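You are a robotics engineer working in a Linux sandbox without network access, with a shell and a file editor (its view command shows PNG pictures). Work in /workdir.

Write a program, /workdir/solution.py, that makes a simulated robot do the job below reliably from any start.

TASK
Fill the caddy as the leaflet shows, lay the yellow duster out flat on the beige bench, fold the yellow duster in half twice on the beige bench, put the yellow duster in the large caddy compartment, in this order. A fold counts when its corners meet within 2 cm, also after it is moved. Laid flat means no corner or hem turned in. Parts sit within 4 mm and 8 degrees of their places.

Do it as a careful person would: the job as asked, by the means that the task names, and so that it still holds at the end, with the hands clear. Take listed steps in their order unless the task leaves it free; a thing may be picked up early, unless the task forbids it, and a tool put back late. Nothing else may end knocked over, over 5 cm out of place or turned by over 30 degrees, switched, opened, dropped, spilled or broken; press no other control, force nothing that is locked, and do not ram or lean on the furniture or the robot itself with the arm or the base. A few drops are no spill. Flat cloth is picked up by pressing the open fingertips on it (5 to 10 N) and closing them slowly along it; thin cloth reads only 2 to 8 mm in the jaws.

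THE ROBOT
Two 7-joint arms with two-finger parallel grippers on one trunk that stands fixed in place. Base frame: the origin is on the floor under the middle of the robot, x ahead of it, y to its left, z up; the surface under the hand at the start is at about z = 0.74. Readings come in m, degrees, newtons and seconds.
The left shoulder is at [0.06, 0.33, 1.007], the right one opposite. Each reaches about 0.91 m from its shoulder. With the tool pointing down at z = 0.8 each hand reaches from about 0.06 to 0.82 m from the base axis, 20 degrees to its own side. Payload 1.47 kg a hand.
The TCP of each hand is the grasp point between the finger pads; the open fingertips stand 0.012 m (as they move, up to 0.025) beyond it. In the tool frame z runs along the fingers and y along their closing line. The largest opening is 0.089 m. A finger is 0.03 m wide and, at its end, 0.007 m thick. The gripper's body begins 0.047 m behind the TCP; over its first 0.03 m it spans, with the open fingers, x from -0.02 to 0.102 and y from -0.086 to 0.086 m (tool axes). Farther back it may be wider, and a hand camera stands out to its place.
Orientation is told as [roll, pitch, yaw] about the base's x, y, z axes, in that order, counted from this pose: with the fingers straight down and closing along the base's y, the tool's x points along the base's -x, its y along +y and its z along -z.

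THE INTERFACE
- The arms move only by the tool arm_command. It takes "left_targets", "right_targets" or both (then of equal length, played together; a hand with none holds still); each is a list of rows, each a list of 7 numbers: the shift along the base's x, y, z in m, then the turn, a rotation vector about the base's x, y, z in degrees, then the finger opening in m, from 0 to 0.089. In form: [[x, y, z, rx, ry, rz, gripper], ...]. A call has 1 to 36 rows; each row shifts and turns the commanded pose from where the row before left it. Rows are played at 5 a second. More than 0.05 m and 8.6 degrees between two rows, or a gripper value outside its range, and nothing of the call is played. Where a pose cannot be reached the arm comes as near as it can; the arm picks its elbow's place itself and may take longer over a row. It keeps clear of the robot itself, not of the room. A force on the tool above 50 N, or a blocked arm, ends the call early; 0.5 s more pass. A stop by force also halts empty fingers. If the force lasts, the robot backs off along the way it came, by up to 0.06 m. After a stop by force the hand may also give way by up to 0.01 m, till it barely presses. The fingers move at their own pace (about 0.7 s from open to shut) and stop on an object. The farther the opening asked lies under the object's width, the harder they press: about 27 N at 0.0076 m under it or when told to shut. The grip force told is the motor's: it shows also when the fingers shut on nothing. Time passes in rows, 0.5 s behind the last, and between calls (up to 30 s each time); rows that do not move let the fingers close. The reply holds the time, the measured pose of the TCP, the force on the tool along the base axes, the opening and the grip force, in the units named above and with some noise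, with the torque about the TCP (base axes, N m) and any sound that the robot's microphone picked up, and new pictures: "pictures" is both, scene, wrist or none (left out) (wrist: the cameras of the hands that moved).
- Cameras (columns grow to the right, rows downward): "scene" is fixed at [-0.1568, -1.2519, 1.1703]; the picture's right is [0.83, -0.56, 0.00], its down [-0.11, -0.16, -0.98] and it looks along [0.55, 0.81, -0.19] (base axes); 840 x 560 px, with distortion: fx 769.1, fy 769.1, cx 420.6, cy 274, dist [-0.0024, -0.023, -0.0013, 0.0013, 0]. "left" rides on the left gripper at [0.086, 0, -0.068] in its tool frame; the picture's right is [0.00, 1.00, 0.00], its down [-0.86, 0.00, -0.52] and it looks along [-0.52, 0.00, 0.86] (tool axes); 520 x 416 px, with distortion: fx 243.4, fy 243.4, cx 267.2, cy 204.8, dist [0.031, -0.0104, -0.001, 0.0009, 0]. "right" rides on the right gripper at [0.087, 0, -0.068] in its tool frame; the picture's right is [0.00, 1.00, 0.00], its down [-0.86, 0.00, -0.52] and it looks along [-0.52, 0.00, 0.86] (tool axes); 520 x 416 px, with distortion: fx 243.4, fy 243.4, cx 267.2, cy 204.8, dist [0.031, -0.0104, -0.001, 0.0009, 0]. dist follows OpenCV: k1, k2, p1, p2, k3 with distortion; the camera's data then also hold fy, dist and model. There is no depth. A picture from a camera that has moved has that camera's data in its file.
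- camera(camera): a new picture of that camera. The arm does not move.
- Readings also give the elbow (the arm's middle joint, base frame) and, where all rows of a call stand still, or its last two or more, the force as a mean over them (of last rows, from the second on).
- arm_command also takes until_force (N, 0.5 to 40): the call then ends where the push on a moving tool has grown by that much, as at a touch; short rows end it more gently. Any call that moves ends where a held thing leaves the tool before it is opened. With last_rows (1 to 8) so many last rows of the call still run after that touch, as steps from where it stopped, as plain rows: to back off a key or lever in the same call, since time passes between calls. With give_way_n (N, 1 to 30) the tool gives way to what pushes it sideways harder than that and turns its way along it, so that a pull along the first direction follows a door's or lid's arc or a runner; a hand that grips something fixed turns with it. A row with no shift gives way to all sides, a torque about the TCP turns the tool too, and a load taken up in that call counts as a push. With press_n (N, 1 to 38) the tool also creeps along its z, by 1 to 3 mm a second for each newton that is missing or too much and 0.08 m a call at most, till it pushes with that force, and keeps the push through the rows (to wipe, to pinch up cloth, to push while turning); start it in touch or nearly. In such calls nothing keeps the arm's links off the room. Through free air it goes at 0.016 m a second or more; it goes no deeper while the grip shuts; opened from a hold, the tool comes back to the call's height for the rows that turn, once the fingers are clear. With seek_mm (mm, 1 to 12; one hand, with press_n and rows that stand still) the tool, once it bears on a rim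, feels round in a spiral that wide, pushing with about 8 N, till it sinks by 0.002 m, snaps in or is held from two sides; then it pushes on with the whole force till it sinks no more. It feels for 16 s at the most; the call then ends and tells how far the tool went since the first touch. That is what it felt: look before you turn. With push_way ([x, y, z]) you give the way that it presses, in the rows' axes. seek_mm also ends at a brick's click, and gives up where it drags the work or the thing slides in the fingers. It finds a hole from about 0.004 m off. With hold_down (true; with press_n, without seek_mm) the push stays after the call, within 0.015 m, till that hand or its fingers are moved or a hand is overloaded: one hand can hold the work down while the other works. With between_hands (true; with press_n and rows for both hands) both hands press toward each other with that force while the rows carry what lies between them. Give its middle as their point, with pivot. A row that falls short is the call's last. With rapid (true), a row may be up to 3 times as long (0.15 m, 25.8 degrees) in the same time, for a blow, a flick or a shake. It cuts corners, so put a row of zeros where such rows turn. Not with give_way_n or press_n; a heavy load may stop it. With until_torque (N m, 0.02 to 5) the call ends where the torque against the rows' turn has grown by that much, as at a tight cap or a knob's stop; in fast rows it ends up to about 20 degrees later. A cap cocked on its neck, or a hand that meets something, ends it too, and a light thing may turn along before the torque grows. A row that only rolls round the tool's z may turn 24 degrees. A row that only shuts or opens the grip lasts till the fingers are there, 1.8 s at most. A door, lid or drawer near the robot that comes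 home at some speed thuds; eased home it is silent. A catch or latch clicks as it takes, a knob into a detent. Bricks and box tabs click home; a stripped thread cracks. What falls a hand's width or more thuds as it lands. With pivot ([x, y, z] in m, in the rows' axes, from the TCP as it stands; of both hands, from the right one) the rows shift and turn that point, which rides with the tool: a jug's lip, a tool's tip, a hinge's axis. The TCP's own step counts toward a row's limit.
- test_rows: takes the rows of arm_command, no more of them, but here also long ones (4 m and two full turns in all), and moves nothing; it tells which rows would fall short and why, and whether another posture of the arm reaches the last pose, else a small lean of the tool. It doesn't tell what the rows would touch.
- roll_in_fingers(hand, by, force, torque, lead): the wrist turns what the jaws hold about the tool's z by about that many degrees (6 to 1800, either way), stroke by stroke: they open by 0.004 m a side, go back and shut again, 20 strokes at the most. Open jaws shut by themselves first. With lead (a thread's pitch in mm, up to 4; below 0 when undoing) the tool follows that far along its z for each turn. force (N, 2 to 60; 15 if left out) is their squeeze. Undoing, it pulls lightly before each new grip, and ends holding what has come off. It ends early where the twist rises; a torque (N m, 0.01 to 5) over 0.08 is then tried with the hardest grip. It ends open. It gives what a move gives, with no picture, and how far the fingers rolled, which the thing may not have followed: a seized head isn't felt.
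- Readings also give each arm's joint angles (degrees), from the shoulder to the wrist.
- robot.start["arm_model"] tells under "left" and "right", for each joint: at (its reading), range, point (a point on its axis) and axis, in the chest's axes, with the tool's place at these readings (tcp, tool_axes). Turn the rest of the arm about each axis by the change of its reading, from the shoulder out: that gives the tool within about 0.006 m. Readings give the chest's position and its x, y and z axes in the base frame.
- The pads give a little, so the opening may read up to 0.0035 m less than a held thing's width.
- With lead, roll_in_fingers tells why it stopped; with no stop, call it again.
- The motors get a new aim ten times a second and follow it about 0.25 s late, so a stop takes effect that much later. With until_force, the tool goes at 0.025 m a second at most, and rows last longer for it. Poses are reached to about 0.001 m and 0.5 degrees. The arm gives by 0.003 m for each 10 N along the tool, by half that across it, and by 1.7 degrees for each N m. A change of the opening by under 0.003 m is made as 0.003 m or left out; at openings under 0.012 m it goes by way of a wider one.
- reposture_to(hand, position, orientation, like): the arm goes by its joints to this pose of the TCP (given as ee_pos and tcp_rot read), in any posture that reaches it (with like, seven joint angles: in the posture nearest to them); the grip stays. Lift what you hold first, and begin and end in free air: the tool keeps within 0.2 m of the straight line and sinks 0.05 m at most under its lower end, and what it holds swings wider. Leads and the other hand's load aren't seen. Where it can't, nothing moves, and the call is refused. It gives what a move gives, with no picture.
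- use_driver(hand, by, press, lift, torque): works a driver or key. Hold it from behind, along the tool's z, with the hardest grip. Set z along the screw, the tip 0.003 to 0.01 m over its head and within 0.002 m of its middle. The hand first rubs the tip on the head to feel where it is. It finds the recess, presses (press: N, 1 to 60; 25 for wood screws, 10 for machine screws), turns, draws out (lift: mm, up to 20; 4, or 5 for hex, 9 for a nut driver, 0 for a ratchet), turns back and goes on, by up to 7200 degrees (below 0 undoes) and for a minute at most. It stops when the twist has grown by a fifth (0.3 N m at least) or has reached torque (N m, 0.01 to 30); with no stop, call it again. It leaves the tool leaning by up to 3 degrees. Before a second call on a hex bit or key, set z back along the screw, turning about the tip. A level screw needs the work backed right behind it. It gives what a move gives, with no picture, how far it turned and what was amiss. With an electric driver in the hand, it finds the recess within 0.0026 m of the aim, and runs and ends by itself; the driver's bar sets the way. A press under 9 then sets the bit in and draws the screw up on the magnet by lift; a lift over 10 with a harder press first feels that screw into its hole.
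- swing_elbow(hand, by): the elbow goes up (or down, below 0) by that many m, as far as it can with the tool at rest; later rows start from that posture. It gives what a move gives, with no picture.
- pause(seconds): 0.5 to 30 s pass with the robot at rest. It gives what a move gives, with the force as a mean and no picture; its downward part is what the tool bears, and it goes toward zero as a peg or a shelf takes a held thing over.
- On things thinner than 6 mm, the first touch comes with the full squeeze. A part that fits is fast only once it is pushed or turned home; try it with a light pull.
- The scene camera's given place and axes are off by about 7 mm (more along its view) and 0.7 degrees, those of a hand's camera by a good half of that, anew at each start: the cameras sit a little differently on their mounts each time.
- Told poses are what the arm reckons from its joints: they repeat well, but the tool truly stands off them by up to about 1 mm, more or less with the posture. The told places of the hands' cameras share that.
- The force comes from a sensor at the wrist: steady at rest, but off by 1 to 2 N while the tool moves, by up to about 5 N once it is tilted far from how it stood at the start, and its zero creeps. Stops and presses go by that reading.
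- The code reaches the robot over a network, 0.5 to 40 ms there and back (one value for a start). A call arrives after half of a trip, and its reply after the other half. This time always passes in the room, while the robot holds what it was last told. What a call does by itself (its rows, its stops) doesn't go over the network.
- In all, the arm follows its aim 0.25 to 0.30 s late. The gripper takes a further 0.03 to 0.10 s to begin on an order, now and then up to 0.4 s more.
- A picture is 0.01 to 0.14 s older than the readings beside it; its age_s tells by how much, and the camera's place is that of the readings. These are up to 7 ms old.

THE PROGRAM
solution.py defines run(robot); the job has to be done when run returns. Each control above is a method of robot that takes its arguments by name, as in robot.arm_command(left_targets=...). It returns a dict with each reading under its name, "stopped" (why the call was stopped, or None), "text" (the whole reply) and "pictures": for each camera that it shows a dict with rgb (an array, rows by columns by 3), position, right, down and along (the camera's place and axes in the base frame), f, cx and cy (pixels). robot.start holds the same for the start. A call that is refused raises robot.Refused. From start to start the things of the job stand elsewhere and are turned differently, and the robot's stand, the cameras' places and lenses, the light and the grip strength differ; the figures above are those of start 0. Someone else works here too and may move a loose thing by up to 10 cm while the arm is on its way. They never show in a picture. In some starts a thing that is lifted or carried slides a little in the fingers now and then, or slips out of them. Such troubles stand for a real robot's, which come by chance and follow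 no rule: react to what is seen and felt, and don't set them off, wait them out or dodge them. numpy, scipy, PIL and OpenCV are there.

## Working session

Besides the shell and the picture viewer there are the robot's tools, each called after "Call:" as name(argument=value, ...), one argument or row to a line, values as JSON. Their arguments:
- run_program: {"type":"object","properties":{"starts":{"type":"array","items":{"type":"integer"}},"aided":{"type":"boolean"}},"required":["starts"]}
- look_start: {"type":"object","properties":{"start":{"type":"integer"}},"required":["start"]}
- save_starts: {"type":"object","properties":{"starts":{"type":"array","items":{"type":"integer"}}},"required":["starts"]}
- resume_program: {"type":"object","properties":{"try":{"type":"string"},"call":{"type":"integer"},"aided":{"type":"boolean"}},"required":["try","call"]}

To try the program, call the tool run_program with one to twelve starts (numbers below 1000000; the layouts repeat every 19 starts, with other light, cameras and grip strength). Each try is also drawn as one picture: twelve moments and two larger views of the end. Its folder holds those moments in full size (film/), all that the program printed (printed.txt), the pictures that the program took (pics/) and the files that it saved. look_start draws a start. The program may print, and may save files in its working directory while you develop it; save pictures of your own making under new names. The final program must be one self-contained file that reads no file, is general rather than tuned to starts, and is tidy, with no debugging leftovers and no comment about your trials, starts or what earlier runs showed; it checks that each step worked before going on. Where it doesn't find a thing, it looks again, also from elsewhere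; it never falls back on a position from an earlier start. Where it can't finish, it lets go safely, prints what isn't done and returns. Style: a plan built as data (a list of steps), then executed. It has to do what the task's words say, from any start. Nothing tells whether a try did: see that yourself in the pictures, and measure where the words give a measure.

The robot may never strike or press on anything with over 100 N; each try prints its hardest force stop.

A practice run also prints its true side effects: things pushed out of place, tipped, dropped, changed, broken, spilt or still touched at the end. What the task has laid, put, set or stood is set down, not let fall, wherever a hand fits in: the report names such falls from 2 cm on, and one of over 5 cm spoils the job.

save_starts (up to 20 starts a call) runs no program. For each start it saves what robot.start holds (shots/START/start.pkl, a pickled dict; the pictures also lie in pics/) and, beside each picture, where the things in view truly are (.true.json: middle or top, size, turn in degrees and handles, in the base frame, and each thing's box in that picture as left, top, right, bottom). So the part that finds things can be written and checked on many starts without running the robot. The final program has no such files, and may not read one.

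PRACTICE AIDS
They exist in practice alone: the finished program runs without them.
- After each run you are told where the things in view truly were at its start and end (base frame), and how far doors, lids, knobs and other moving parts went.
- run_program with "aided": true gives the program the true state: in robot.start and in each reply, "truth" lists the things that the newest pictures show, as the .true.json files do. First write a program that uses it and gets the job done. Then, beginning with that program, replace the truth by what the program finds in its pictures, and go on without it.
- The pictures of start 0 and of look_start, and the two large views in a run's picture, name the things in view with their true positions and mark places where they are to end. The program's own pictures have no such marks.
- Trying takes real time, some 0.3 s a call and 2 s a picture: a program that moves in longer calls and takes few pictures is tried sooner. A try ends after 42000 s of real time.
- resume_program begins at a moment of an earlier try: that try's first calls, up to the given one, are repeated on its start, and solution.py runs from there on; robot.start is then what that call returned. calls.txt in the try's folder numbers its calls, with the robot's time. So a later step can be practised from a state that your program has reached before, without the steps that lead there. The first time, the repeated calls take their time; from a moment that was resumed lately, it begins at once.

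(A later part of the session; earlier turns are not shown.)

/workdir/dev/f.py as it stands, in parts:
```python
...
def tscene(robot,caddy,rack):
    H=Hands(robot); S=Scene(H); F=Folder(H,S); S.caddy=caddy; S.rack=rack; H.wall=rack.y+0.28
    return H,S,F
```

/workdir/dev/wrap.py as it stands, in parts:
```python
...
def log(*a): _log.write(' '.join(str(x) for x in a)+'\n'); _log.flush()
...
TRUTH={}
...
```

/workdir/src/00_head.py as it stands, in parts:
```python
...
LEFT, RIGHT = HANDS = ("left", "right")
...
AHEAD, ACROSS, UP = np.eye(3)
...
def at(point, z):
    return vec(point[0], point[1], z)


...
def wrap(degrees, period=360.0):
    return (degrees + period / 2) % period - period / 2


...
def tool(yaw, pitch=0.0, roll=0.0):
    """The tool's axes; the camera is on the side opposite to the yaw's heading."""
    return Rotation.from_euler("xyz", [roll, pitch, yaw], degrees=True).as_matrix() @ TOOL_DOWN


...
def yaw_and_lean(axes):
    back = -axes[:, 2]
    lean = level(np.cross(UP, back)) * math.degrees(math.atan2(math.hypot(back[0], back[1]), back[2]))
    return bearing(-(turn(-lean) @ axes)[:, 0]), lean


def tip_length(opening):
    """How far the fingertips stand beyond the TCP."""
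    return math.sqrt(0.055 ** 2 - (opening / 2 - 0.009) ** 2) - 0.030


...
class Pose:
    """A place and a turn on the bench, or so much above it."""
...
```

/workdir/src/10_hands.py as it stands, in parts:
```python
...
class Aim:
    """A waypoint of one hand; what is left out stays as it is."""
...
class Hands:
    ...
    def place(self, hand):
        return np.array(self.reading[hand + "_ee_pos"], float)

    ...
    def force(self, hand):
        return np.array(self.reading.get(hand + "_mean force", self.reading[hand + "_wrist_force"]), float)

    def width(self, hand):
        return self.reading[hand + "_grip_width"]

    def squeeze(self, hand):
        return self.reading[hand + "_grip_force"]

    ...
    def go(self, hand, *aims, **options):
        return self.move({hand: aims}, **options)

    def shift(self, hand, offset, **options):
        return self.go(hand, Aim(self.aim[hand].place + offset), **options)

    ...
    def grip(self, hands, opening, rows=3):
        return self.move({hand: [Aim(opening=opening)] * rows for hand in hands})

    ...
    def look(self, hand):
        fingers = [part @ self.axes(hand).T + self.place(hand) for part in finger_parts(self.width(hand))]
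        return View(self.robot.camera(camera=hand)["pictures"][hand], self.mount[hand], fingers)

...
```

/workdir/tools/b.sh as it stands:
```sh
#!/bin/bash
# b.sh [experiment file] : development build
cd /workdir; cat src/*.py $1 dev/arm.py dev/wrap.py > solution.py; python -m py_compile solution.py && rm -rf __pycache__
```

```bash
cd /workdir && for s in 155 156; do grep -E -A2 'REACH' runs/067_start$s/log.txt | sed 's/j\[[^]]*\]//' | cut -c1-140 | grep -v '^--' | sed -n '4,9p'; grep -E 'INHAND.*gripped|STUDY' runs/067_start$s/log.txt | cut -c1-110 | sed -n '4,11p'; done; grep -B1 -m3 'REACH' runs/067_start155/log.txt | grep reach_for | cut -c1-120; grep -h "above 50\|50 N" runs/067_start15[56]/log.txt | cut -c1-160
```

```text
REACH -0.0031 stopped in row 28 (left hand): the force on the tool changed by as much as was asked; the commanded pose now lies on the row's
  #187 281s/285 rescue<fit l:[0.5819 0.4136 0.7659] [ -0.2  0. -90.2] F[ 0.1 -0.6 0.2] T[0.07 0.04 0. ] w0.0557 
  #188 282s/287 grip<rescue<fit l:[0.5845 0.4143 0.7722] [ 0.3  0. -90. ] F[-1. -1.1 2.8] T[0.11 0.04 0. ] w0.0097  stops so far: 1, the har
REACH -0.0033 stopped in row 28 (left hand): the force on the tool changed by as much as was asked; the commanded pose now lies on the row's
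  #231 350s/357 rescue<fit l:[0.5966 0.4148 0.7668] [ 0.1  0. -90.7] F[-0.1 -0.4 0.1] T[0.04 0.  0.01] w0.0561  stops so far: 1, the hardest
  #232 352s/360 grip<rescue<fit l:[0.5968 0.4151 0.7708] [ 0.1  0.2 -90.6] F[-4.3 -1.  8.7] T[0.  0.16 0.01] w0.0  stops so far: 1, the hard
STUDY far short divider at [0.563 0.389 0.745] err [-0.2 -0.5  0.3] tilt 87/90
INHAND far short divider gripped [ 0.1 18.5  1.6] yaw 168 tilt 90 w 0.0 22.0 BIG
STUDY far short divider at [0.581 0.389 0.745] err [-0.6 -0.3  0.3] tilt 85/90
INHAND far short divider gripped [ 0.7 12.4  2.8] yaw -179 tilt 90 w 0.0097 2.1 BIG
STUDY far short divider at [0.597 0.39  0.745] err [-0.2 -0.4  0.1] tilt 96/90
INHAND far short divider gripped [ 0.9 11.4  1.3] yaw 119 tilt 90 w 0.0 21.5 BIG
STUDY far short divider at [0.608 0.39  0.746] err [-0.2 -1.1  0.6] tilt 85/90
INHAND far short divider gripped [0.3 9.4 1.4] yaw 0 tilt 84 w 0.0229 27.4 BIG
REACH -0.0035 stopped in row 28 (left hand): the force on the tool changed by as much as was asked; the commanded pose now lies on the row's
  #118 188s/200 rescue<fit l:[0.6069 0.3833 0.7664] [ 0.2  0.1 -42.4] F[-0.1 0.2 0. ] T[-0.04 -0.01 0. ] w0.0557  head pan, tilt: [3.5, 53.7
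  #119 190s/202 grip<rescue<fit l:[0.6088 0.3829 0.7705] [ 0.4  0. -42.5] F[-1.1 -0.7 6.7] T[-0.02 -0.03 -0.01] w0.0  head pan, tilt: [3.5, 
REACH -0.0036 stopped in row 28 (left hand): the force on the tool changed by as much as was asked; the commanded pose now lies on the row's
  #162 265s/268 rescue<fit l:[0.6214 0.3967 0.7664] [ 0.1  0.2 -42.6] F[0. 0. 0.8] T[-0.01 0.  0. ] w0.0557  head pan, tilt: [3.5, 53.7]
  #163 268s/270 grip<rescue<fit l:[0.6229 0.3962 0.7705] [ 0.  -0.2 -42.6] F[-0.8 -0.6 7.1] T[-0.04 0.06 -0.02] w0.0  head pan, tilt: [3.5, 
STUDY long divider at [0.607 0.383 0.745] err [ 0.9 -0.6  0.2] tilt 91/90
INHAND long divider gripped [ 1.2 19.2  1.2] yaw -180 tilt 90 w 0.0 21.8 BIG
STUDY long divider at [0.621 0.397 0.744] err [ 0.3 -0.6 -0.8] tilt 85/90
INHAND long divider gripped [ 1.3 16.3  1.1] yaw 90 tilt 90 w 0.0 22.3 BIG
STUDY long divider at [0.633 0.408 0.744] err [ 1.  -0.6 -0.7] tilt 85/90
INHAND long divider gripped [ 2.6 15.4  1.2] yaw 175 tilt 90 w 0.0 21.9 BIG
STUDY long divider at [0.644 0.42  0.744] err [ 0.9 -0.8 -0.5] tilt 97/90
INHAND long divider gripped [ -1.9 -17.2   1.1] yaw -135 tilt 90 w 0.0 21.7 BIG
  #142 209s/220 reach_for<rescue<fit l:[0.5629 0.4133 0.7658] [ 0.  0. -90.2] F[-0.2 -0.7 0.7] T[ 0.07 0.01 -0.01] w0.05
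  #186 279s/283 reach_for<rescue<fit l:[0.5819 0.4136 0.7658] [ -0.2  0. -90.2] F[-0.5 -0.9 0.7] T[0.09 0.01 0. ] w0.055
  #230 349s/356 reach_for<rescue<fit l:[0.5967 0.4148 0.7656] [ 0.  0. -90.7] F[ 0.2 -0.6 0.6] T[0.07 0.03 0.01] w0.0561
  #188 282s/287 grip<rescue<fit l:[0.5845 0.4143 0.7722] [ 0.3  0. -90. ] F[-1. -1.1 2.8] T[0.11 0.04 0. ] w0.0097 j[-8, 28, -1, 114, 1, 37, 80] stops so far: 1
  #190 283s/288 lift_off<rescue<fit l:[0.5847 0.4142 0.802 ] [ 0.5  0.1 -90. ] F[-0.2 -0.5 0.3] T[ 0.04 -0.01 0. ] w0.0 j[-8, 24, -1, 114, 1, 41, 80] stops so f
  #191 284s/289 lift_off<rescue<fit l:[0.5805 0.4135 0.8579] [ 0.  0.1 -90. ] F[-0.7 -1.3 -0.1] T[ 0.17 -0.05 0.01] w0.0 j[-8, 18, -2, 113, 1, 49, 80] stops so 
  #192 285s/290 rise<hunt<fit l:[0.5814 0.414 0.9495] [ 0.1  0.1 -90. ] F[-0.3 -0.5 -0.2] T[ 0.04 -0.02 -0.01] w0.0 j[-7, 12, -2, 105, 0, 63, 81] stops so far: 
  #193 287s/292 grip<hunt<fit l:[0.5813 0.4141 0.95 ] [ 0.1  0.1 -90.1] F[-0.2 -0.6 0.5] T[ 0.08 -0.02 0.01] w0.0889 j[-7, 12, -2, 105, 0, 63, 80] stops so far:
  #194 292s/295 travel<look_from<look_around l:[0.5446 0.3394 1.018 ] [ 0.1 9.9 72.8] F[ 0.1 -0.4 0.3] T[ 0.06 0.03 -0.01] w0.0889 j[-8, 4, 3, 103, 9, 77, -115]
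  #195 292s/296 wait<look_from<look_around l:[0.5442 0.3394 1.0179] [ 0.1 9.9 72.8] F[-0.5 -0.7 0.4] T[ 0.09 -0.05 0.01] w0.0889 j[-8, 4, 3, 103, 9, 77, -115] s
  #197 294s/297 travel<look_from<look_around l:[0.3862 0.4046 1.0675] [-0.4 10.2 62.2] F[-0.6 0.  0.4] T[-0.01 -0.08 0.02] w0.0889 j[-16, -22, -2, 121, 7, 88, -
  #198 294s/298 wait<look_from<look_around l:[0.3865 0.4045 1.0675] [ 0.1 10. 61.8] F[ 0.1 -0.7 0.3] T[ 0.09 0.03 -0.01] w0.0889 j[-16, -22, -2, 121, 6, 88, -13
  #200 297s/301 travel<look_from<look_around l:[0.53  0.4814 0.968 ] [  0.   9.8 -173.5] F[-0.3 -0.5 0.6] T[ 0.05 -0.02 0.01] w0.0889 j[-22, -2, 3, 122, 3, 51, 
  #201 298s/302 wait<look_from<look_around l:[0.53  0.4816 0.9685] [  0.   9.8 -173.6] F[-0.2 -0.5 0.5] T[0.05 0.  0.01] w0.0889 j[-22, -2, 3, 122, 3, 51, -14] 
  #203 300s/304 travel<look_from<look_around l:[0.3551 0.4794 1.0967] [ -0.1  31.2 -164.4] F[-0.1 -0.2 0.5] T[0.  0.06 0.01] w0.0889 j[-31, -54, -1, 149, 9, 56,
  #204 301s/305 wait<look_from<look_around l:[0.3554 0.4794 1.0971] [ -0.1  31.1 -164.4] F[-0.4 -0.5 0.6] T[0.05 0.03 0.02] w0.0889 j[-31, -54, -1, 149, 9, 56, 
  #206 304s/308 travel<look_from<look_around l:[0.5376 0.5386 0.998 ] [ 0.  10. -78.8] F[-0.4 -0.3 0.1] T[ 0.  -0.05 0.01] w0.0889 j[-22, 8, 2, 104, -11, 68, 86
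  #207 304s/308 wait<look_from<look_around l:[0.5371 0.5388 0.9978] [ 0.  9.9 -78.8] F[-0.7 -0.3 0.2] T[ 0.02 -0.08 0. ] w0.0889 j[-22, 8, 2, 104, -11, 68, 86] 
  #209 306s/310 travel<look_from<look_around l:[0.423 0.6236 1.0676] [ 0.1 10. -13. ] F[ 0. -0.6 0.2] T[ 0.09 0.01 -0.01] w0.0889 j[-27, 3, -8, 96, -7, 88, 132]
  #210 307s/311 wait<look_from<look_around l:[0.4229 0.6233 1.0684] [ 0.1 10.1 -13.2] F[-0.1 -0.6 0.3] T[0.08 0.  0. ] w0.0889 j[-27, 3, -8, 96, -7, 88, 132] st
  #212 313s/320 travel<look_from<look_at l:[0.7019 0.4004 0.9497] [  0.  -0.1 -173.7] F[0.3 0.1 0.5] T[-0.01 0.04 0.01] w0.0889 j[-8, 37, 2, 67, -1, 75, 1] stop
  #213 314s/321 wait<look_from<look_at l:[0.702 0.4007 0.9496] [  0.  -0.1 -173.7] F[ 0. -0.1 0.5] T[0.01 0.02 0. ] w0.0889 j[-8, 37, 2, 67, -1, 75, 1] stops so
  #215 316s/323 travel<look_from<look_at l:[0.6262 0.2878 0.9499] [ -0.3  0.1 106.3] F[ 0. -0.3 0.2] T[0.03 0.02 0.01] w0.0889 j[3, 19, 2, 95, -1, 65, -69] stop
  #216 317s/324 wait<look_from<look_at l:[0.6266 0.288 0.95 ] [ -0.3  0.1 106.4] F[ 0.1 -0.3 0.4] T[0.03 0.02 0.02] w0.0889 j[3, 19, 2, 95, -1, 66, -69] stops s
  #218 320s/327 travel<look_from<look_at l:[0.6038 0.4946 0.9497] [ 0.  -0.1 -93.8] F[-0.2 -0.6 0. ] T[ 0.08 -0.01 0.01] w0.0889 j[-16, 20, -1, 94, 0, 66, 69] s
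  #219 321s/328 wait<look_from<look_at l:[0.6038 0.4943 0.9498] [ 0.  -0.1 -93.9] F[-0.1 -0.5 0.2] T[0.06 0.  0.01] w0.0889 j[-16, 20, -1, 94, 0, 66, 69] stops 
  #221 326s/332 travel<look_from<look_at l:[0.5116 0.3262 0.95 ] [-0.2 -0.2 36.4] F[-0.2 -0.3 0.2] T[ 0.04 0.  -0.01] w0.0889 j[-9, -2, 9, 123, 0, 60, -144] sto
  #222 327s/333 wait<look_from<look_at l:[0.5117 0.3265 0.9499] [-0.2 -0.2 36.5] F[-0.2 -0.3 0.1] T[ 0.03 -0.01 0. ] w0.0889 j[-9, -2, 9, 123, 0, 60, -144] stop
  #224 333s/338 travel<look_from<look_at l:[0.5006 0.4322 0.9505] [ 0.2 -0.2 -23.7] F[ 0.2 -0.7 0.1] T[0.09 0.05 0. ] w0.0889 j[-18, -2, 5, 123, 0, 60, 143] sto
  #225 334s/339 wait<look_from<look_at l:[0.5007 0.4319 0.9504] [ 0.2 -0.2 -23.8] F[ 0.3 -0.8 0.2] T[0.09 0.06 0. ] w0.0889 j[-18, -2, 5, 123, 0, 60, 143] stops
  #227 340s/349 grip<reach_for<rescue l:[0.5007 0.4319 0.9505] [ 0.2 -0.2 -23.8] F[ 0.3 -0.7 0.1] T[0.09 0.05 0. ] w0.0561 j[-18, -2, 5, 123, 0, 60, 143] stops 
  #228 342s/350 travel<come_down_to<reach_for l:[0.5974 0.4138 0.9501] [ -0.2  0.1 -90.8] F[-0.3 -0.9 -0.4] T[ 0.12 -0.01 -0.01] w0.0561 j[-10, 15, 2, 101, -1, 
  #229 343s/351 come_down_to<reach_for<rescue l:[0.5974 0.415 0.8182] [ 0.  0. -90.7] F[ 0.1 -1.1 -0.7] T[ 0.16 0.02 -0.01] w0.0561 j[-10, 25, 1, 110, 0, 45, 81
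  #230 349s/356 reach_for<rescue<fit l:[0.5967 0.4148 0.7656] [ 0.  0. -90.7] F[ 0.2 -0.6 0.6] T[0.07 0.03 0.01] w0.0561 j[-9, 30, 0, 111, 0, 38, 81] stops so f
  #231 350s/357 rescue<fit l:[0.5966 0.4148 0.7668] [ 0.1  0. -90.7] F[-0.1 -0.4 0.1] T[0.04 0.  0.01] w0.0561 j[-9, 30, 0, 111, 0, 38, 81] stops so far: 1, the
  #232 352s/360 grip<rescue<fit l:[0.5968 0.4151 0.7708] [ 0.1  0.2 -90.6] F[-4.3 -1.  8.7] T[0.  0.16 0.01] w0.0 j[-9, 30, 0, 111, 0, 39, 81] stops so far: 1, 
  #234 353s/362 lift_off<rescue<fit l:[0.5963 0.4146 0.7919] [ 0.1  0.2 -90.6] F[ 0.1 -0.5 0.1] T[0.05 0.04 0.01] w0.0 j[-9, 27, 0, 111, 0, 41, 81] stops so far
  #235 354s/363 lift_off<rescue<fit l:[0.597 0.4142 0.8597] [ 0.2  0.2 -90.6] F[-0.2 -0.9 -0.1] T[ 0.1 -0.01 0.01] w0.0 j[-9, 21, 0, 109, 0, 51, 81] stops so fa
  #236 355s/364 rise<hunt<fit l:[0.5956 0.4138 0.9495] [ 0.1  0.2 -90.6] F[-0.2 -0.9 -0.8] T[ 0.12 -0.01 0.01] w0.0 j[-8, 14, 0, 102, 0, 64, 81] stops so far: 1
  #237 357s/365 grip<hunt<fit l:[0.5961 0.4142 0.9499] [ 0.1  0.2 -90.6] F[ 0.1 -0.5 0. ] T[0.06 0.02 0.01] w0.0889 j[-8, 14, 0, 102, 0, 64, 81] stops so far: 1
  #238 362s/368 travel<look_from<look_around l:[0.559 0.3407 1.0178] [ 0. 10.2 73. ] F[ 0.3 -0.7 0. ] T[ 0.08 0.05 -0.01] w0.0889 j[-10, 7, 4, 100, 9, 77, -115]
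  #239 362s/369 wait<look_from<look_around l:[0.5589 0.3406 1.0177] [ 0. 10.2 73.1] F[ 0.3 -0.7 0.1] T[ 0.09 0.04 -0.01] w0.0889 j[-10, 7, 4, 100, 9, 77, -114] 
  #241 364s/371 travel<look_from<look_around l:[0.4014 0.4053 1.0681] [-0.2 10.1 62. ] F[-0.2 -0.9 -0.6] T[ 0.12 -0.01 0.01] w0.0889 j[-14, -19, -2, 119, 6, 87,
  #242 364s/371 wait<look_from<look_around l:[0.4017 0.4051 1.0681] [ 0. 10.1 62. ] F[ 0.3 -0.9 -0.1] T[ 0.11 0.07 -0.02] w0.0889 j[-14, -19, -2, 119, 6, 88, -1
  #244 368s/374 travel<look_from<look_around l:[0.5447 0.4826 0.968 ] [  0.   9.9 -173.9] F[-0.4 -0.8 0.1] T[ 0.09 -0.03 0.02] w0.0889 j[-23, 1, 4, 119, 3, 51, 
  #245 368s/375 wait<look_from<look_around l:[0.5443 0.483 0.9682] [  0.1  9.9 -173.9] F[-0.2 -0.8 0.1] T[ 0.09 -0.01 0.02] w0.0889 j[-23, 1, 4, 119, 3, 51, -14
  #247 370s/377 travel<look_from<look_around l:[0.3698 0.481 1.0973] [  0.1  31.1 -165. ] F[ 0. -0.6 -0.3] T[0.08 0.  0.05] w0.0889 j[-30, -51, 0, 147, 9, 54, -
  #248 371s/378 wait<look_from<look_around l:[0.3701 0.4811 1.0974] [  0.  31.1 -165.1] F[ 0. -0.5 -0.3] T[0.07 0.  0.04] w0.0889 j[-30, -51, 0, 147, 9, 54, -19
  #250 374s/381 travel<look_from<look_around l:[0.5509 0.5389 0.9976] [ 0.  10.1 -79.7] F[-0.1 -0.5 0. ] T[ 0.06 -0.01 0. ] w0.0889 j[-20, 10, 1, 101, -11, 68, 
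  #251 375s/381 wait<look_from<look_around l:[0.5504 0.5394 0.9975] [ 0.  10. -79.7] F[ 0. -0.7 -0.1] T[0.09 0.02 0. ] w0.0889 j[-20, 10, 1, 101, -11, 68, 85] s
  #253 376s/383 travel<look_from<look_around l:[0.4373 0.6224 1.0674] [ 0.  10.1 -14.7] F[ 0. -0.6 0. ] T[0.08 0.01 0. ] w0.0889 j[-25, 5, -10, 93, -7, 88, 132]
  #254 377s/384 wait<look_from<look_around l:[0.4378 0.6218 1.0681] [ 0.1 10. -14.6] F[-0.1 -0.9 0.2] T[ 0.1  0.  -0.02] w0.0889 j[-25, 5, -10, 93, -7, 88, 132]
  #256 383s/391 travel<look_from<look_at l:[0.7127 0.4005 0.9492] [ -0.1  -0.2 -173.6] F[ 0.5 -0.7 -0.2] T[0.09 0.08 0.01] w0.0889 j[-7, 40, 1, 62, -1, 78, 1] s
  #257 384s/392 wait<look_from<look_at l:[0.7123 0.4011 0.9499] [ -0.2  -0.1 -173.7] F[ 0.4 -0.6 0. ] T[0.06 0.08 0.01] w0.0889 j[-7, 40, 1, 62, -1, 77, 1] stop
  #259 386s/394 travel<look_from<look_at l:[0.6369 0.2878 0.9504] [ -0.3  0. 106. ] F[ 0. -0.7 0.3] T[0.09 0.01 0. ] w0.0889 j[3, 22, 2, 92, -1, 67, -69] stops 
  #260 387s/394 wait<look_from<look_at l:[0.6372 0.288 0.9504] [ -0.2  0. 106.1] F[ 0.1 -0.6 0.1] T[0.07 0.03 0.01] w0.0889 j[3, 22, 2, 92, -1, 67, -69] stops s
  #262 390s/398 travel<look_from<look_at l:[0.6153 0.4948 0.9496] [ 0.  -0.2 -94. ] F[ 0.1 -1. -0.1] T[0.16 0.03 0.01] w0.0889 j[-16, 22, -1, 91, 1, 67, 69] sto
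  #263 391s/398 wait<look_from<look_at l:[0.6153 0.4947 0.9495] [ 0.  -0.2 -94.1] F[ 0.2 -0.9 -0.1] T[0.13 0.05 0.01] w0.0889 j[-16, 22, -1, 91, 1, 67, 69] stop
  #265 396s/403 travel<look_from<look_at l:[0.5233 0.3271 0.9497] [-0.1 -0.2 36.2] F[-0.1 -0.9 -0.2] T[0.13 0.  0. ] w0.0889 j[-10, 0, 10, 120, 0, 60, -143] sto
  #266 396s/404 wait<look_from<look_at l:[0.5235 0.3273 0.9497] [-0.1 -0.2 36.3] F[-0.3 -0.8 -0.1] T[ 0.12 -0.04 0.01] w0.0889 j[-10, 0, 10, 120, 0, 60, -143] s
  #268 403s/409 travel<look_from<look_at l:[0.5115 0.432 0.9499] [ 0.  0. -23.8] F[ 0. -0.4 -0.2] T[0.06 0.  0.01] w0.0889 j[-15, 0, 2, 120, 0, 60, 144] stops s
  #269 404s/410 wait<look_from<look_at l:[0.5115 0.4318 0.95 ] [ 0.  0. -23.8] F[ 0. -0.4 0. ] T[0.04 0.01 0.01] w0.0889 j[-15, 0, 2, 120, 0, 60, 143] stops so 
  #271 409s/418 grip<reach_for<rescue l:[0.5115 0.4318 0.9499] [ 0.  0. -23.8] F[ 0.2 -0.5 -0.1] T[0.06 0.03 0.01] w0.0561 j[-15, 0, 2, 120, 0, 60, 143] stops s
  #272 411s/419 travel<come_down_to<reach_for l:[0.6083 0.4148 0.95 ] [ -0.2  0.1 -89.9] F[ 0.3 -0.6 0.1] T[0.07 0.05 0.01] w0.0561 j[-10, 17, 1, 98, -1, 65, 82
  #273 413s/420 come_down_to<reach_for<rescue l:[0.6076 0.4147 0.8181] [ -0.3  0.1 -89.7] F[ 0.1 -0.7 -0.3] T[0.09 0.04 0.02] w0.0561 j[-9, 26, 1, 107, -1, 47, 
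  #274 419s/425 reach_for<rescue<fit l:[0.6076 0.4149 0.7657] [ -0.2  0.1 -89.7] F[-0.1 -0.7 0.4] T[ 0.11 -0.03 0. ] w0.0561 j[-9, 32, 0, 108, 0, 40, 82] stops 
  #275 419s/426 rescue<fit l:[0.6077 0.4146 0.7668] [ -0.2  0.1 -89.7] F[ 0. -0.8 0.1] T[0.12 0.01 0.01] w0.0561 j[-9, 32, 0, 108, 0, 40, 82] stops so far: 1, t
  #276 421s/428 grip<rescue<fit l:[0.6018 0.4167 0.7729] [ -0.6  0. -89.9] F[-20.8 -1.2 18. ] T[ 0.16 0.08 -0.06] w0.0229 j[-9, 31, 0, 109, 0, 41, 81] stops so 
  #278 422s/431 lift_off<rescue<fit l:[0.6056 0.4165 0.802 ] [ -0.3  0.1 -89.9] F[-9.4 0.1 11.3] T[ 0.13 0.2 -0.06] w0.0 j[-9, 28, 0, 108, 0, 44, 81] stops so f
  #279 424s/432 lift_off<rescue<fit l:[0.6101 0.4137 0.8532] [ 0.5 -0.1 -89.9] F[ 0.4 -0.9 0.1] T[ 0.11 0.05 -0.01] w0.0 j[-9, 23, 0, 106, 0, 50, 81] stops so f
  #280 425s/433 rise<hunt<fit l:[0.61  0.4138 0.9502] [ 0.5 -0.1 -89.9] F[ 0.2 -1.  0.3] T[0.13 0.06 0.01] w0.0 j[-8, 17, 0, 98, 0, 64, 81] stops so far: 1, the
  #281 427s/435 grip<hunt<fit l:[0.61  0.4138 0.9502] [ 0.4 -0.1 -89.9] F[ 0.2 -1.  0.2] T[0.13 0.04 0.01] w0.0889 j[-8, 17, 0, 98, 0, 64, 81] stops so far: 1, 
  #282 431s/438 travel<look_from<look_around l:[0.5687 0.3411 1.0187] [-0.2 10. 73.1] F[ 0.2 -0.8 0.1] T[0.09 0.02 0.01] w0.0889 j[-9, 9, 4, 97, 9, 78, -114] st
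  #283 432s/439 wait<look_from<look_around l:[0.5689 0.341 1.0179] [-0.1 10. 73.1] F[ 0. -0.7 -0.2] T[0.08 0.01 0. ] w0.0889 j[-9, 9, 4, 98, 9, 78, -114] stops 
  #285 434s/441 travel<look_from<look_around l:[0.4125 0.4057 1.068 ] [-0.1 10. 62. ] F[ 0.2 -1.  0.1] T[ 0.14 0.04 -0.01] w0.0889 j[-14, -17, -2, 117, 7, 87, -
  #286 436s/442 wait<look_from<look_around l:[0.4125 0.4058 1.068 ] [-0.1 10. 62.1] F[ 0.3 -1.  0. ] T[ 0.14 0.05 -0.02] w0.0889 j[-14, -17, -2, 117, 7, 87, -13
< truncated lines 105-443 >
...5] he
  #460 767s/755 travel<look_from<look_at l:[0.5994 0.3782 0.9495] [-0.2 0.1 40.5] F[ 0.1 -0.3 0.9] T[ 0.05 0.04 -0.02] w0.0888 j[-6, 14, 0, 102, 0, 64, -145] he
  #461 768s/756 wait<look_from<look_at l:[0.5998 0.3777 0.9495] [-0.2 0.1 40.5] F[ 0. -0.5 0.6] T[ 0.07 0.03 -0.02] w0.0888 j[-6, 14, 1, 102, 0, 64, -145] head 
  #463 774s/760 travel<look_from<look_at l:[0.5809 0.4802 0.9504] [ -0.1 -0.1 -19.6] F[ 0.2 -0.5 0.7] T[ 0.07 0.04 -0.02] w0.0888 j[-13, 14, -4, 102, 1, 64, 144
  #464 775s/760 wait<look_from<look_at l:[0.581 0.4803 0.9502] [ -0.1 -0.1 -19.6] F[ 0. -0.4 0.6] T[ 0.05 0.03 -0.02] w0.0888 j[-13, 15, -4, 101, 1, 64, 143] he
  #466 784s/772 grip<reach_for<rescue l:[0.5809 0.4803 0.9503] [ -0.1 -0.1 -19.6] F[ 0.1 -0.5 0.7] T[ 0.07 0.03 -0.02] w0.056 j[-13, 15, -4, 101, 1, 64, 143] he
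  #467 788s/775 travel<come_down_to<reach_for l:[0.6803 0.4464 0.95 ] [ 0.  -0.1 123.4] F[-0.1 -0.3 0.6] T[ 0.04 0.01 -0.01] w0.056 j[-12, 33, 2, 74, -1, 73, -6
  #468 790s/776 come_down_to<reach_for<rescue l:[0.6807 0.4463 0.8201] [ -0.2 -0.1 123.2] F[ 0.1 -0.5 1.6] T[ 0.07 0.02 -0.01] w0.056 j[-12, 40, 2, 84, -2, 55, 
  #469 796s/780 reach_for<rescue<fit l:[0.6802 0.4469 0.765 ] [ 0.  0. 123.] F[ 0.2 -0.3 1.2] T[ 0.04 0.03 -0.01] w0.056 j[-11, 45, 0, 85, 0, 49, -67] head pan,
  #470 797s/781 rescue<fit l:[0.6802 0.4467 0.7661] [ 0.  -0.1 123. ] F[ 0. -0.3 0.5] T[ 0.05 0.02 -0.02] w0.056 j[-11, 45, 0, 86, 0, 49, -67] head pan, tilt: [
  #471 799s/784 grip<rescue<fit l:[0.6744 0.4422 0.7721] [ 0.7  0. 122.6] F[-23.6 -7.6 18.8] T[ 0.01 0.24 -0.26] w0.024 j[-11, 44, 1, 86, 0, 50, -68] head pan, 
  #473 800s/787 lift_off<rescue<fit l:[0.6807 0.4468 0.7958] [ 0.2  0. 123.1] F[ 0.2 -0.6 0.6] T[ 0.09 0.05 -0.01] w0.0 j[-11, 42, 0, 85, 0, 53, -67] head pan, 
  #474 801s/787 lift_off<rescue<fit l:[0.6807 0.4463 0.8586] [ 0.  0. 123.2] F[ 0. -0.5 0.6] T[ 0.08 0.  -0.01] w0.0 j[-11, 37, 1, 82, 0, 60, -67] head pan, til
  #475 803s/788 rise<hunt<fit l:[0.6802 0.4461 0.9488] [ 0.  0. 123.2] F[ 0.1 -0.2 0. ] T[ 0.05 0.03 -0.01] w0.0 j[-11, 33, 1, 74, 0, 73, -67] head pan, tilt: [
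  #476 804s/789 grip<hunt<fit l:[0.6798 0.4461 0.9503] [ -0.1  0.1 123.1] F[ 0. -0.4 0.7] T[ 0.06 0.03 -0.02] w0.0888 j[-11, 33, 1, 74, 0, 73, -67] head pan, ti
  #477 807s/791 travel<look_from<look_around l:[0.638 0.2336 1.0182] [-0.1 9.8 63.6] F[-0.1 -0.3 0.6] T[ 0.06 0.01 -0.02] w0.0888 j[6, 25, 0, 75, 9, 84, -112] h
  #478 808s/791 wait<look_from<look_around l:[0.638 0.2335 1.0183] [-0.1 9.8 63.6] F[ 0.1 -0.3 0.5] T[ 0.06 0.04 -0.02] w0.0888 j[6, 25, 0, 75, 9, 84, -112] hea
  #480 810s/794 travel<look_from<look_around l:[0.4852 0.2899 1.0685] [-0.2 9.9 46.5] F[-0.4 -0.6 0.5] T[ 0.1 -0.03 -0.03] w0.0888 j[1, -5, 0, 105, 8, 87, -133]
  #481 810s/794 wait<look_from<look_around l:[0.4853 0.2897 1.0685] [-0.2 9.9 46. ] F[-0.4 -0.4 0.7] T[ 0.08 -0.05 -0.02] w0.0888 j[1, -5, 0, 105, 7, 87, -134] 
  #483 814s/797 travel<look_from<look_around l:[0.6122 0.3934 0.9679] [ -0.1  9.8 175.3] F[ 0. -0.3 0.6] T[ 0.04 0.03 -0.01] w0.0888 j[-8, 9, 1, 108, 2, 53, -13
  #484 814s/797 wait<look_from<look_around l:[0.6121 0.3934 0.9678] [ -0.1  9.8 175.3] F[ 0. -0.4 0.6] T[0.05 0.03 0. ] w0.0888 j[-8, 9, 1, 108, 2, 53, -13] hea
  #486 816s/799 travel<look_from<look_around l:[0.4363 0.3895 1.0972] [ 0.  31.1 177.8] F[ 0.4 -0.3 0. ] T[0.04 0.07 0. ] w0.0888 j[-12, -43, -1, 143, 9, 50, -1
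  #487 817s/800 wait<look_from<look_around l:[0.4367 0.3893 1.0975] [ 0.  31. 177.7] F[ 0.1 -0.4 0.2] T[0.04 0.04 0.01] w0.0888 j[-12, -42, -1, 143, 9, 50, -19]
  #489 820s/803 travel<look_from<look_around l:[0.6026 0.4347 0.9981] [ 0.1 10. -91.9] F[-0.3 -0.1 0.5] T[ 0.01 -0.02 -0.01] w0.0888 j[-7, 14, 0, 96, -11, 70, 8
  #490 820s/803 wait<look_from<look_around l:[0.6023 0.4347 0.9981] [ 0.1  9.9 -92. ] F[-0.2 -0.3 0.6] T[ 0.03 -0.01 -0.01] w0.0888 j[-7, 14, 0, 96, -10, 69, 85
  #492 822s/805 travel<look_from<look_around l:[0.4973 0.5001 1.0686] [ 0.2  9.9 -31. ] F[ 0.2 -0.5 0.1] T[ 0.09 0.05 -0.02] w0.0888 j[-10, 4, -8, 95, -7, 88, 1
  #493 823s/806 wait<look_from<look_around l:[0.4977 0.5  1.0686] [ 0.2 10. -31.1] F[ 0.2 -0.6 0.1] T[ 0.09 0.04 -0.02] w0.0888 j[-10, 4, -8, 95, -7, 88, 132] h
  #495 830s/815 travel<look_from<look_at l:[0.7281 0.4846 0.9503] [  0.1  -0.1 -139.3] F[ 0.1 -0.2 0.4] T[ 0.03 0.03 -0.01] w0.0888 j[-13, 52, -1, 43, 1, 86, 27
  #496 831s/815 wait<look_from<look_at l:[0.7281 0.4843 0.9507] [  0.1  -0.1 -139.3] F[ 0.1 -0.4 0.4] T[ 0.06 0.04 -0.02] w0.0888 j[-13, 52, -1, 43, 1, 85, 28] 
  #498 834s/818 travel<look_from<look_at l:[0.726 0.3514 0.95 ] [ 0.1  0. 110.8] F[ 0. -0.4 0. ] T[ 0.06 0.03 -0.01] w0.0888 j[-2, 44, 1, 57, -1, 80, -71] head 
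  #499 834s/818 wait<look_from<look_at l:[0.7259 0.3514 0.95 ] [ 0.  0. 110.8] F[ 0.2 -0.3 0.2] T[ 0.04 0.05 -0.01] w0.0888 j[-2, 43, 1, 57, -1, 79, -71] head p
  #501 838s/821 travel<look_from<look_at l:[0.6876 0.5024 0.9498] [ 0.  -0.1 -89.3] F[-0.1 -0.8 0.4] T[ 0.12 0.01 -0.01] w0.0888 j[-15, 39, -1, 65, 1, 76, 75] h
  #502 839s/822 wait<look_from<look_at l:[0.6877 0.5022 0.9499] [ 0.  -0.1 -89.4] F[ 0. -0.7 0.4] T[ 0.11 0.02 -0.01] w0.0888 j[-15, 39, -1, 65, 1, 76, 75] head
  #504 844s/826 travel<look_from<look_at l:[0.6093 0.3808 0.95 ] [-0.1 -0.2 40.9] F[ 0.1 -0.2 0.3] T[ 0.03 0.04 -0.01] w0.0888 j[-8, 16, 4, 99, -1, 64, -144] he
  #505 844s/827 wait<look_from<look_at l:[0.6093 0.381 0.95 ] [-0.1 -0.2 41. ] F[ 0. -0.2 0.2] T[ 0.02 0.03 -0.01] w0.0888 j[-8, 16, 4, 99, -1, 64, -144] head p
  #507 851s/831 travel<look_from<look_at l:[0.5894 0.4839 0.9503] [ 0.  0. -19.] F[ 0.2 -0.3 0.7] T[ 0.05 0.04 -0.01] w0.0888 j[-14, 16, -2, 99, 1, 65, 144] hea
  #508 852s/832 wait<look_from<look_at l:[0.5894 0.4839 0.9503] [ 0.  0. -19.1] F[ 0.1 -0.3 0.7] T[ 0.05 0.04 -0.01] w0.0888 j[-14, 16, -2, 99, 1, 65, 144] head
  #510 860s/844 grip<reach_for<rescue l:[0.5894 0.4839 0.9503] [ 0.  0. -19.1] F[ 0.2 -0.3 0.7] T[ 0.05 0.05 -0.01] w0.0557 j[-14, 16, -2, 99, 1, 65, 144] head 
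  #511 862s/845 travel<come_down_to<reach_for l:[0.6883 0.4488 0.9498] [ 0.1 -0.2 -63.9] F[ 0.1 -0.4 0.6] T[ 0.06 0.04 -0.02] w0.0557 j[-12, 35, 1, 70, -1, 74, 
  #512 863s/846 come_down_to<reach_for<rescue l:[0.688 0.4506 0.8187] [ 0.1 -0.2 -63.6] F[ 0.2 -0.6 0. ] T[ 0.09 0.07 -0.02] w0.0557 j[-11, 42, 0, 82, 0, 56, 10
  #513 869s/850 reach_for<rescue<fit l:[0.6887 0.4498 0.7652] [ 0.1 -0.2 -63.6] F[ 0.1 -0.3 2.6] T[ 0.04 0.12 -0.01] w0.056 j[-11, 47, 0, 83, 0, 50, 105] head p
  #514 871s/854 grip<rescue<fit l:[0.6842 0.4456 0.772 ] [ -0.4  0.1 -64.5] F[-19.9 -7.  18.6] T[ 0.14 0.07 -0.47] w0.0237 j[-10, 46, 0, 83, 0, 51, 105] head pa
  #516 873s/856 lift_off<rescue<fit l:[0.6878 0.4496 0.7927] [ 0.1  0.1 -63.9] F[-0.2 -0.9 0.2] T[ 0.13 -0.01 -0.01] w0.0 j[-10, 44, 0, 82, 0, 53, 105] head pan
  #517 874s/857 lift_off<rescue<fit l:[0.6878 0.4498 0.8593] [ 0.3  0. -63.8] F[-0.3 -0.8 0.2] T[ 0.12 -0.01 -0.01] w0.0 j[-10, 39, -1, 80, 0, 61, 105] head pan
  #518 875s/858 rise<hunt<fit l:[0.6881 0.4495 0.9497] [ 0.2  0. -63.8] F[-0.1 -0.1 -0.4] T[ 0.03 0.02 -0.01] w0.0 j[-10, 35, -2, 71, 1, 74, 105] head pan, tilt
  #519 876s/859 grip<hunt<fit l:[0.6878 0.4496 0.9497] [ 0.3  0. -63.8] F[ 0.4 -0.9 0.4] T[ 0.13 0.09 -0.01] w0.0888 j[-10, 35, -2, 71, 1, 74, 105] head pan, ti
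  #520 881s/862 travel<look_from<look_around l:[0.6378 0.2395 1.0183] [ 0.2 10.2 64. ] F[ 0.2 -0.6 0.3] T[ 0.09 0.05 -0.03] w0.0888 j[5, 25, 0, 74, 9, 84, -112]
  #521 882s/863 wait<look_from<look_around l:[0.6377 0.2396 1.0185] [ 0.2 10.2 64. ] F[ 0.1 -0.6 0.3] T[ 0.09 0.04 -0.02] w0.0888 j[5, 25, 0, 74, 9, 84, -112] h
  #523 884s/865 travel<look_from<look_around l:[0.4843 0.2971 1.0684] [-0.2 9.9 47. ] F[ 0.2 -0.5 0.3] T[ 0.08 0.06 -0.03] w0.0888 j[0, -5, 0, 105, 7, 87, -134]
  #524 886s/866 wait<look_from<look_around l:[0.4842 0.2972 1.0684] [-0.2 9.9 47. ] F[-0.2 -0.7 0.4] T[ 0.12 -0.01 -0.02] w0.0888 j[0, -5, 0, 105, 7, 87, -134] 
  #526 889s/869 travel<look_from<look_around l:[0.6127 0.3992 0.9682] [ 0.  10.1 175.8] F[ 0. -0.6 0.7] T[0.1 0.03 0.01] w0.0888 j[-7, 10, -1, 108, 3, 53, -14] 
  #527 890s/869 wait<look_from<look_around l:[0.6126 0.3991 0.9683] [ -0.1 10.1 175.7] F[-0.1 -0.4 0.6] T[0.08 0.02 0. ] w0.0888 j[-7, 9, -1, 108, 3, 53, -14] h
  #529 892s/871 travel<look_from<look_around l:[0.4364 0.3948 1.0973] [ -0.1 31.1 178.7] F[-0.2 -0.4 0.2] T[0.06 0.01 0.03] w0.0888 j[-13, -42, 0, 143, 9, 49, -
  #530 892s/872 wait<look_from<look_around l:[0.4363 0.3946 1.097 ] [ -0.1 31. 178.6] F[-0.2 -0.7 0.5] T[0.09 0.02 0.05] w0.0888 j[-13, -42, 0, 143, 9, 50, -18]
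  #532 895s/874 travel<look_from<look_around l:[0.6038 0.4412 0.9981] [ 0.  9.8 -91.4] F[ 0.1 -0.8 0.6] T[ 0.09 0.04 -0.01] w0.0888 j[-9, 14, 1, 95, -11, 70, 84
  #533 896s/875 wait<look_from<look_around l:[0.6035 0.4411 0.9983] [ 0.1  9.8 -91.5] F[ 0.1 -0.8 0.4] T[ 0.11 0.04 -0.01] w0.0888 j[-9, 14, 1, 95, -11, 70, 84]
  #535 898s/877 travel<look_from<look_around l:[0.4977 0.507 1.0683] [ 0.  10. -30.1] F[-0.1 -0.6 0.1] T[ 0.09 0.01 -0.03] w0.0888 j[-11, 4, -8, 94, -7, 88, 132
  #536 898s/877 wait<look_from<look_around l:[0.4978 0.507 1.0683] [ 0.  10. -30.3] F[ 0. -0.7 0.1] T[ 0.11 0.03 -0.03] w0.0888 j[-11, 4, -8, 94, -7, 88, 132] h
  #538 907s/888 travel<look_from<look_at l:[0.741 0.356 0.9495] [ 0.1 -0.2 110.6] F[ 0.1 -0.7 -0.2] T[ 0.1  0.06 -0.02] w0.0888 j[-2, 50, 0, 46, 0, 84, -72] hea
  #539 908s/888 wait<look_from<look_at l:[0.741 0.3562 0.95 ] [ 0.1 -0.2 110.7] F[ 0.3 -0.5 -0.1] T[ 0.07 0.07 -0.01] w0.0888 j[-2, 50, 0, 46, 0, 84, -71] head 
  #541 912s/891 travel<look_from<look_at l:[0.7046 0.5035 0.9502] [ 0.  -0.1 -89.3] F[-0.1 -0.5 0.5] T[ 0.08 0.01 -0.01] w0.0888 j[-13, 44, -4, 56, 3, 80, 74] h
  #542 912s/892 wait<look_from<look_at l:[0.7045 0.5035 0.9501] [ 0.  -0.1 -89.4] F[ 0. -0.4 0.3] T[ 0.07 0.03 -0.01] w0.0888 j[-13, 44, -4, 56, 3, 80, 74] head
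  #544 918s/896 travel<look_from<look_at l:[0.6273 0.3855 0.9501] [ 0.1 -0.3 40.9] F[-0.2 -0.7 0.4] T[ 0.11 0.01 -0.01] w0.0888 j[-7, 20, 2, 94, -1, 66, -144] h
  #545 918s/896 wait<look_from<look_at l:[0.6274 0.3856 0.95 ] [ 0.1 -0.2 41. ] F[-0.1 -0.7 0.4] T[ 0.1  0.02 -0.01] w0.0888 j[-7, 20, 2, 94, -1, 66, -144] head
  #547 925s/901 travel<look_from<look_at l:[0.6081 0.4861 0.9497] [ -0.1 -0.2 -19.2] F[-0.1 -1.1 -0.1] T[ 0.17 0.02 -0.03] w0.0888 j[-13, 20, -3, 94, 1, 66, 144
  #548 925s/901 wait<look_from<look_at l:[0.6082 0.486 0.9497] [ 0.  -0.2 -19.2] F[-0.1 -1.2 -0.1] T[ 0.18 0.02 -0.02] w0.0888 j[-14, 20, -3, 94, 1, 66, 144] he
  #550 934s/913 grip<reach_for<drag l:[0.6082 0.486 0.9498] [ 0.  -0.2 -19.2] F[ 0. -1.1 -0.1] T[ 0.15 0.03 -0.03] w0.0 j[-14, 20, -3, 94, 1, 66, 144] head pan,
  #551 940s/919 travel<come_down_to<reach_for l:[0.704 0.4519 0.9498] [ 0.  0. 30.2] F[ 0. -1.  0.2] T[ 0.15 0.03 -0.01] w0.0 j[-13, 40, 3, 63, -2, 77, -159] he
  #552 942s/920 come_down_to<reach_for<drag l:[0.7038 0.452 0.8385] [ 0.1 0.1 29.8] F[ 0. -0.7 0.1] T[ 0.1  0.04 -0.01] w0.0 j[-12, 44, 1, 74, -1, 62, -160] hea
  #553 948s/925 reach_for<drag<rescue l:[0.7039 0.4522 0.7707] [ 0.1 0.1 29.8] F[ 0.1 -0.5 0.9] T[ 0.1  0.02 -0.01] w0.0 j[-12, 50, 2, 76, -2, 54, -160] head pa
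  #554 951s/928 drag<rescue<fit l:[0.6639 0.4517 0.7707] [ 0.  0. 29.9] F[ 0.6 -0.8 2.2] T[ 0.1  0.02 -0.01] w0.0 j[-13, 42, 2, 90, -2, 48, -160] head pan, tilt
  #555 952s/929 drag<rescue<fit l:[0.6633 0.452 0.8095] [ 0.  0. 29.8] F[ 0.1 -0.9 0.2] T[0.14 0.04 0. ] w0.0 j[-13, 38, 2, 90, -2, 52, -160] head pan, tilt: [3
  #556 954s/930 rise<drag<rescue l:[0.6633 0.4521 0.9485] [ 0.1 0.1 29.8] F[ 0.1 -0.4 -0.2] T[ 0.07 0.04 -0.01] w0.0 j[-14, 30, 4, 80, -2, 71, -160] head pan, t
  #557 955s/931 grip<drag<rescue l:[0.6633 0.4521 0.9493] [ 0.1 0.1 29.8] F[ 0. -0.6 0.4] T[ 0.09 0.03 -0.01] w0.0888 j[-14, 30, 4, 79, -2, 71, -160] head pan, 
  #558 959s/934 travel<look_from<look_at l:[0.7125 0.4618 0.9496] [  0.2  -0.1 -168.4] F[ 0. -0.8 0.5] T[ 0.13 0.03 -0.01] w0.0888 j[-11, 43, -1, 57, 1, 79, 0] 
  #559 960s/934 wait<look_from<look_at l:[0.7126 0.4619 0.9501] [  0.2  0. -168.4] F[ 0. -0.8 0.5] T[ 0.12 0.03 -0.01] w0.0888 j[-11, 43, -1, 57, 1, 79, 0] head
  #561 962s/936 travel<look_from<look_at l:[0.7004 0.357 0.9498] [ -0.1  0. 111.3] F[-0.3 -0.4 0.4] T[ 0.06 -0.01 -0.01] w0.0888 j[-3, 36, 1, 70, 0, 74, -71] he
  #562 963s/937 wait<look_from<look_at l:[0.7005 0.3572 0.9497] [ 0.  0. 111.4] F[-0.3 -0.3 0.3] T[ 0.05 -0.02 -0.01] w0.0888 j[-3, 36, 1, 70, 0, 74, -71] head 
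  #564 966s/940 travel<look_from<look_at l:[0.6624 0.502 0.9503] [ 0.  -0.1 -88.7] F[-0.4 -0.6 -0.2] T[ 0.09 -0.04 -0.02] w0.0888 j[-15, 32, -2, 75, 1, 72, 75] 
  #565 967s/940 wait<look_from<look_at l:[0.6624 0.5021 0.95 ] [ -0.1 -0.1 -88.8] F[-0.3 -0.8 0. ] T[ 0.12 -0.02 -0.02] w0.0888 j[-15, 32, -2, 75, 1, 72, 75] he
  #567 972s/944 travel<look_from<look_at l:[0.5876 0.3853 0.9503] [-0.2 0. 41.4] F[ 0.1 -0.6 0.6] T[ 0.1  0.04 -0.01] w0.0888 j[-9, 12, 3, 105, -1, 63, -144] he
  #568 973s/944 wait<look_from<look_at l:[0.5876 0.3854 0.95 ] [-0.2 0.1 41.5] F[ 0.1 -0.6 0.6] T[ 0.1  0.04 -0.01] w0.0888 j[-9, 12, 3, 104, -1, 63, -144] head
  #570 979s/949 travel<look_from<look_at l:[0.5678 0.4841 0.9498] [ 0.  -0.1 -18.5] F[-0.3 -0.6 0.2] T[ 0.1 -0.02 -0.01] w0.0888 j[-15, 12, -2, 105, 1, 63, 144]
  #571 980s/949 wait<look_from<look_at l:[0.5678 0.484 0.95 ] [ 0.  -0.1 -18.5] F[-0.4 -0.7 0.1] T[ 0.11 -0.03 -0.01] w0.0888 j[-15, 12, -2, 105, 1, 63, 144] he
  #573 985s/956 grip<reach_for<rescue l:[0.5678 0.484 0.9499] [ 0.  -0.1 -18.5] F[-0.4 -0.7 0.3] T[ 0.11 -0.03 -0.01] w0.0557 j[-15, 12, -2, 105, 1, 63, 144] he
  #574 987s/958 travel<come_down_to<reach_for l:[0.6779 0.4503 0.9502] [ 0.  -0.2 -69.5] F[-0.4 -1. -0.2] T[ 0.14 -0.03 -0.02] w0.0557 j[-12, 33, 1, 74, 0, 73, 
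  #575 988s/959 come_down_to<reach_for<rescue l:[0.6775 0.4503 0.8184] [ 0.  -0.2 -69.4] F[-0.6 -0.7 0.2] T[ 0.11 -0.04 -0.01] w0.0557 j[-11, 40, 0, 85, 0, 55, 
  #576 995s/963 reach_for<rescue<fit l:[0.6779 0.4502 0.7653] [ 0.  -0.2 -69.4] F[-0.4 -1.  0.8] T[ 0.16 -0.05 -0.01] w0.0557 j[-11, 45, 0, 86, 1, 49, 99] head 
  #577 996s/964 rescue<fit l:[0.6779 0.4501 0.7662] [ 0.  -0.2 -69.4] F[-0.5 -1.  0.6] T[ 0.16 -0.04 -0.01] w0.0557 j[-11, 45, 0, 86, 1, 49, 99] head pan, tilt:
  #578 997s/966 grip<rescue<fit l:[0.6792 0.4489 0.7706] [ 0.3 -0.2 -69.4] F[-0.9 -1.9 6.2] T[ 0.09 0.04 -0.01] w0.0 j[-10, 44, 0, 86, 1, 49, 99] head pan, tilt
  #580 998s/968 lift_off<rescue<fit l:[0.6774 0.4502 0.7914] [ 0.1 -0.2 -69.4] F[-0.2 -0.8 0.2] T[ 0.13 0.  -0.01] w0.0 j[-10, 42, -1, 86, 1, 52, 99] head pan, 
  #581 999s/968 lift_off<rescue<fit l:[0.6777 0.4497 0.8586] [ 0.  -0.2 -69.4] F[-0.2 -0.9 0. ] T[ 0.12 0.01 -0.01] w0.0 j[-10, 37, -1, 83, 1, 60, 99] head pan,
  #582 1000s/969 rise<park l:[0.6772 0.4506 0.9492] [ 0.  -0.2 -69.4] F[-0.3 -0.6 -0.4] T[ 0.1 -0.02 -0.01] w0.0 j[-10, 33, -2, 75, 1, 72, 99] head pan, tilt: [
  #583 1003s/971 travel<park l:[0.3893 0.3296 1.0568] [ -0.2 -0.2 179.8] F[ 0.1 -0.4 0.4] T[ 0.07 0.04 -0.02] w0.0 j[0, -29, 0, 129, 0, 80, 0] head pan, tilt: [
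```

```bash
cd /workdir && cat dev/f.py | head -30 | cut -c1-200; grep -m1 MOUNT runs/067_start156/log.txt | cut -c1-220; grep -E "#11[3-7] " runs/067_start156/log.txt | cut -c1-90
```

```text
def tsheet():
    return np.array(TRUTH['yellow duster']['own_corners'])
def tscene(robot,caddy,rack):
    H=Hands(robot); S=Scene(H); F=Folder(H,S); S.caddy=caddy; S.rack=rack; H.wall=rack.y+0.28
    return H,S,F
MOUNT [0.00394418690715725, 0.00203454734128027, -0.002133328951716578, -0.39532170941452777, 0.006608338308654871, 0.12140263481359062] (615.6,351.7,0.58) (461.6,359.2,0.00)
  #113 camera left look_from<look_at<close_ups
  #114 179s/192 grip<reach_for<rescue l:[0.5231 0.4308 0.9497] [ -0.2  0. -23.2] F[ 0. -0.
  #115 180s/193 travel<come_down_to<reach_for l:[0.6071 0.383 0.9506] [ -0.3 -0.1 -42.6] F
  #116 181s/194 come_down_to<reach_for<rescue l:[0.6073 0.3832 0.8189] [ 0.2  0.2 -42.5] F
  #117 188s/199 reach_for<rescue<fit l:[0.6069 0.3835 0.7654] [ 0.1  0.1 -42.4] F[-0.1 0. 
```

```bash
cd /workdir && cat > dev/r.py <<'E'
def run(robot):
    H,S,F=tscene(robot,Pose(0.6156,0.3517,0.58),Pose(0.4616,0.3592,0)); H.aim[LEFT].opening=0.056
    def truth():
        H.look(LEFT); t=TRUTH['long divider']; return np.array(t['centre']),t['yaw'],t['tilt'],TRUTH['caddy']['centre'][:2]
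    axes=H.aim[LEFT].axes; y0=truth()[1]; yaw0=yaw_and_lean(axes)[0]
    for name,start,steps,back,press in (('a',0.056,(0.052,0.048,0.045,0.042),1,0),('b',0.052,(0.042,),1,0),('c',0.056,(0.052,0.048,0.045,0.042),0,2),('d',0.056,(0.042,),0,2),('e',0.052,(0.042,),0,0),('f',0.052,(0.048,0.045,0.042,0.038),1,0),('g',0.056,(0.042,),1,0)):
        c,y,tilt,cad=truth()
        if abs(tilt-90)>3: log('X tilted'); break
        H.go(LEFT,Aim(at(c,0.785),tool(yaw0+wrap(y-y0,180)),start),Aim(),Aim(),Aim())
        H.go(LEFT,Aim(at(c,0.772)),step=0.004); H.go(LEFT,Aim(at(c,0.758)),step=0.001,until_force=2.5)
        z0=H.place(LEFT)[2]; p=H.aim[LEFT].place
        rows=[Aim(p+UP*back*(tip_length(max(o,0.044))-tip_length(start)),None,o) for o in steps for _ in range(2)]+[Aim()]*2
        H.go(LEFT,*rows,**({'press_n':press} if press else {}))
        w=H.width(LEFT),H.squeeze(LEFT),round(H.place(LEFT)[2]-z0,4),H.force(LEFT)
        H.shift(LEFT,UP*0.02,step=0.005); c2,_,t2,cad2=truth()
        log('X',name,round(z0,4),w,'lifted',H.width(LEFT),H.squeeze(LEFT),np.round((c2-c)*1000),t2,np.round((np.array(cad2)-cad)*1000))
        H.shift(LEFT,-UP*0.019,step=0.004); H.grip([LEFT],0.056); H.shift(LEFT,UP*0.04)
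E
tools/b.sh "dev/f.py dev/r.py"
```

```text
(no output)
```

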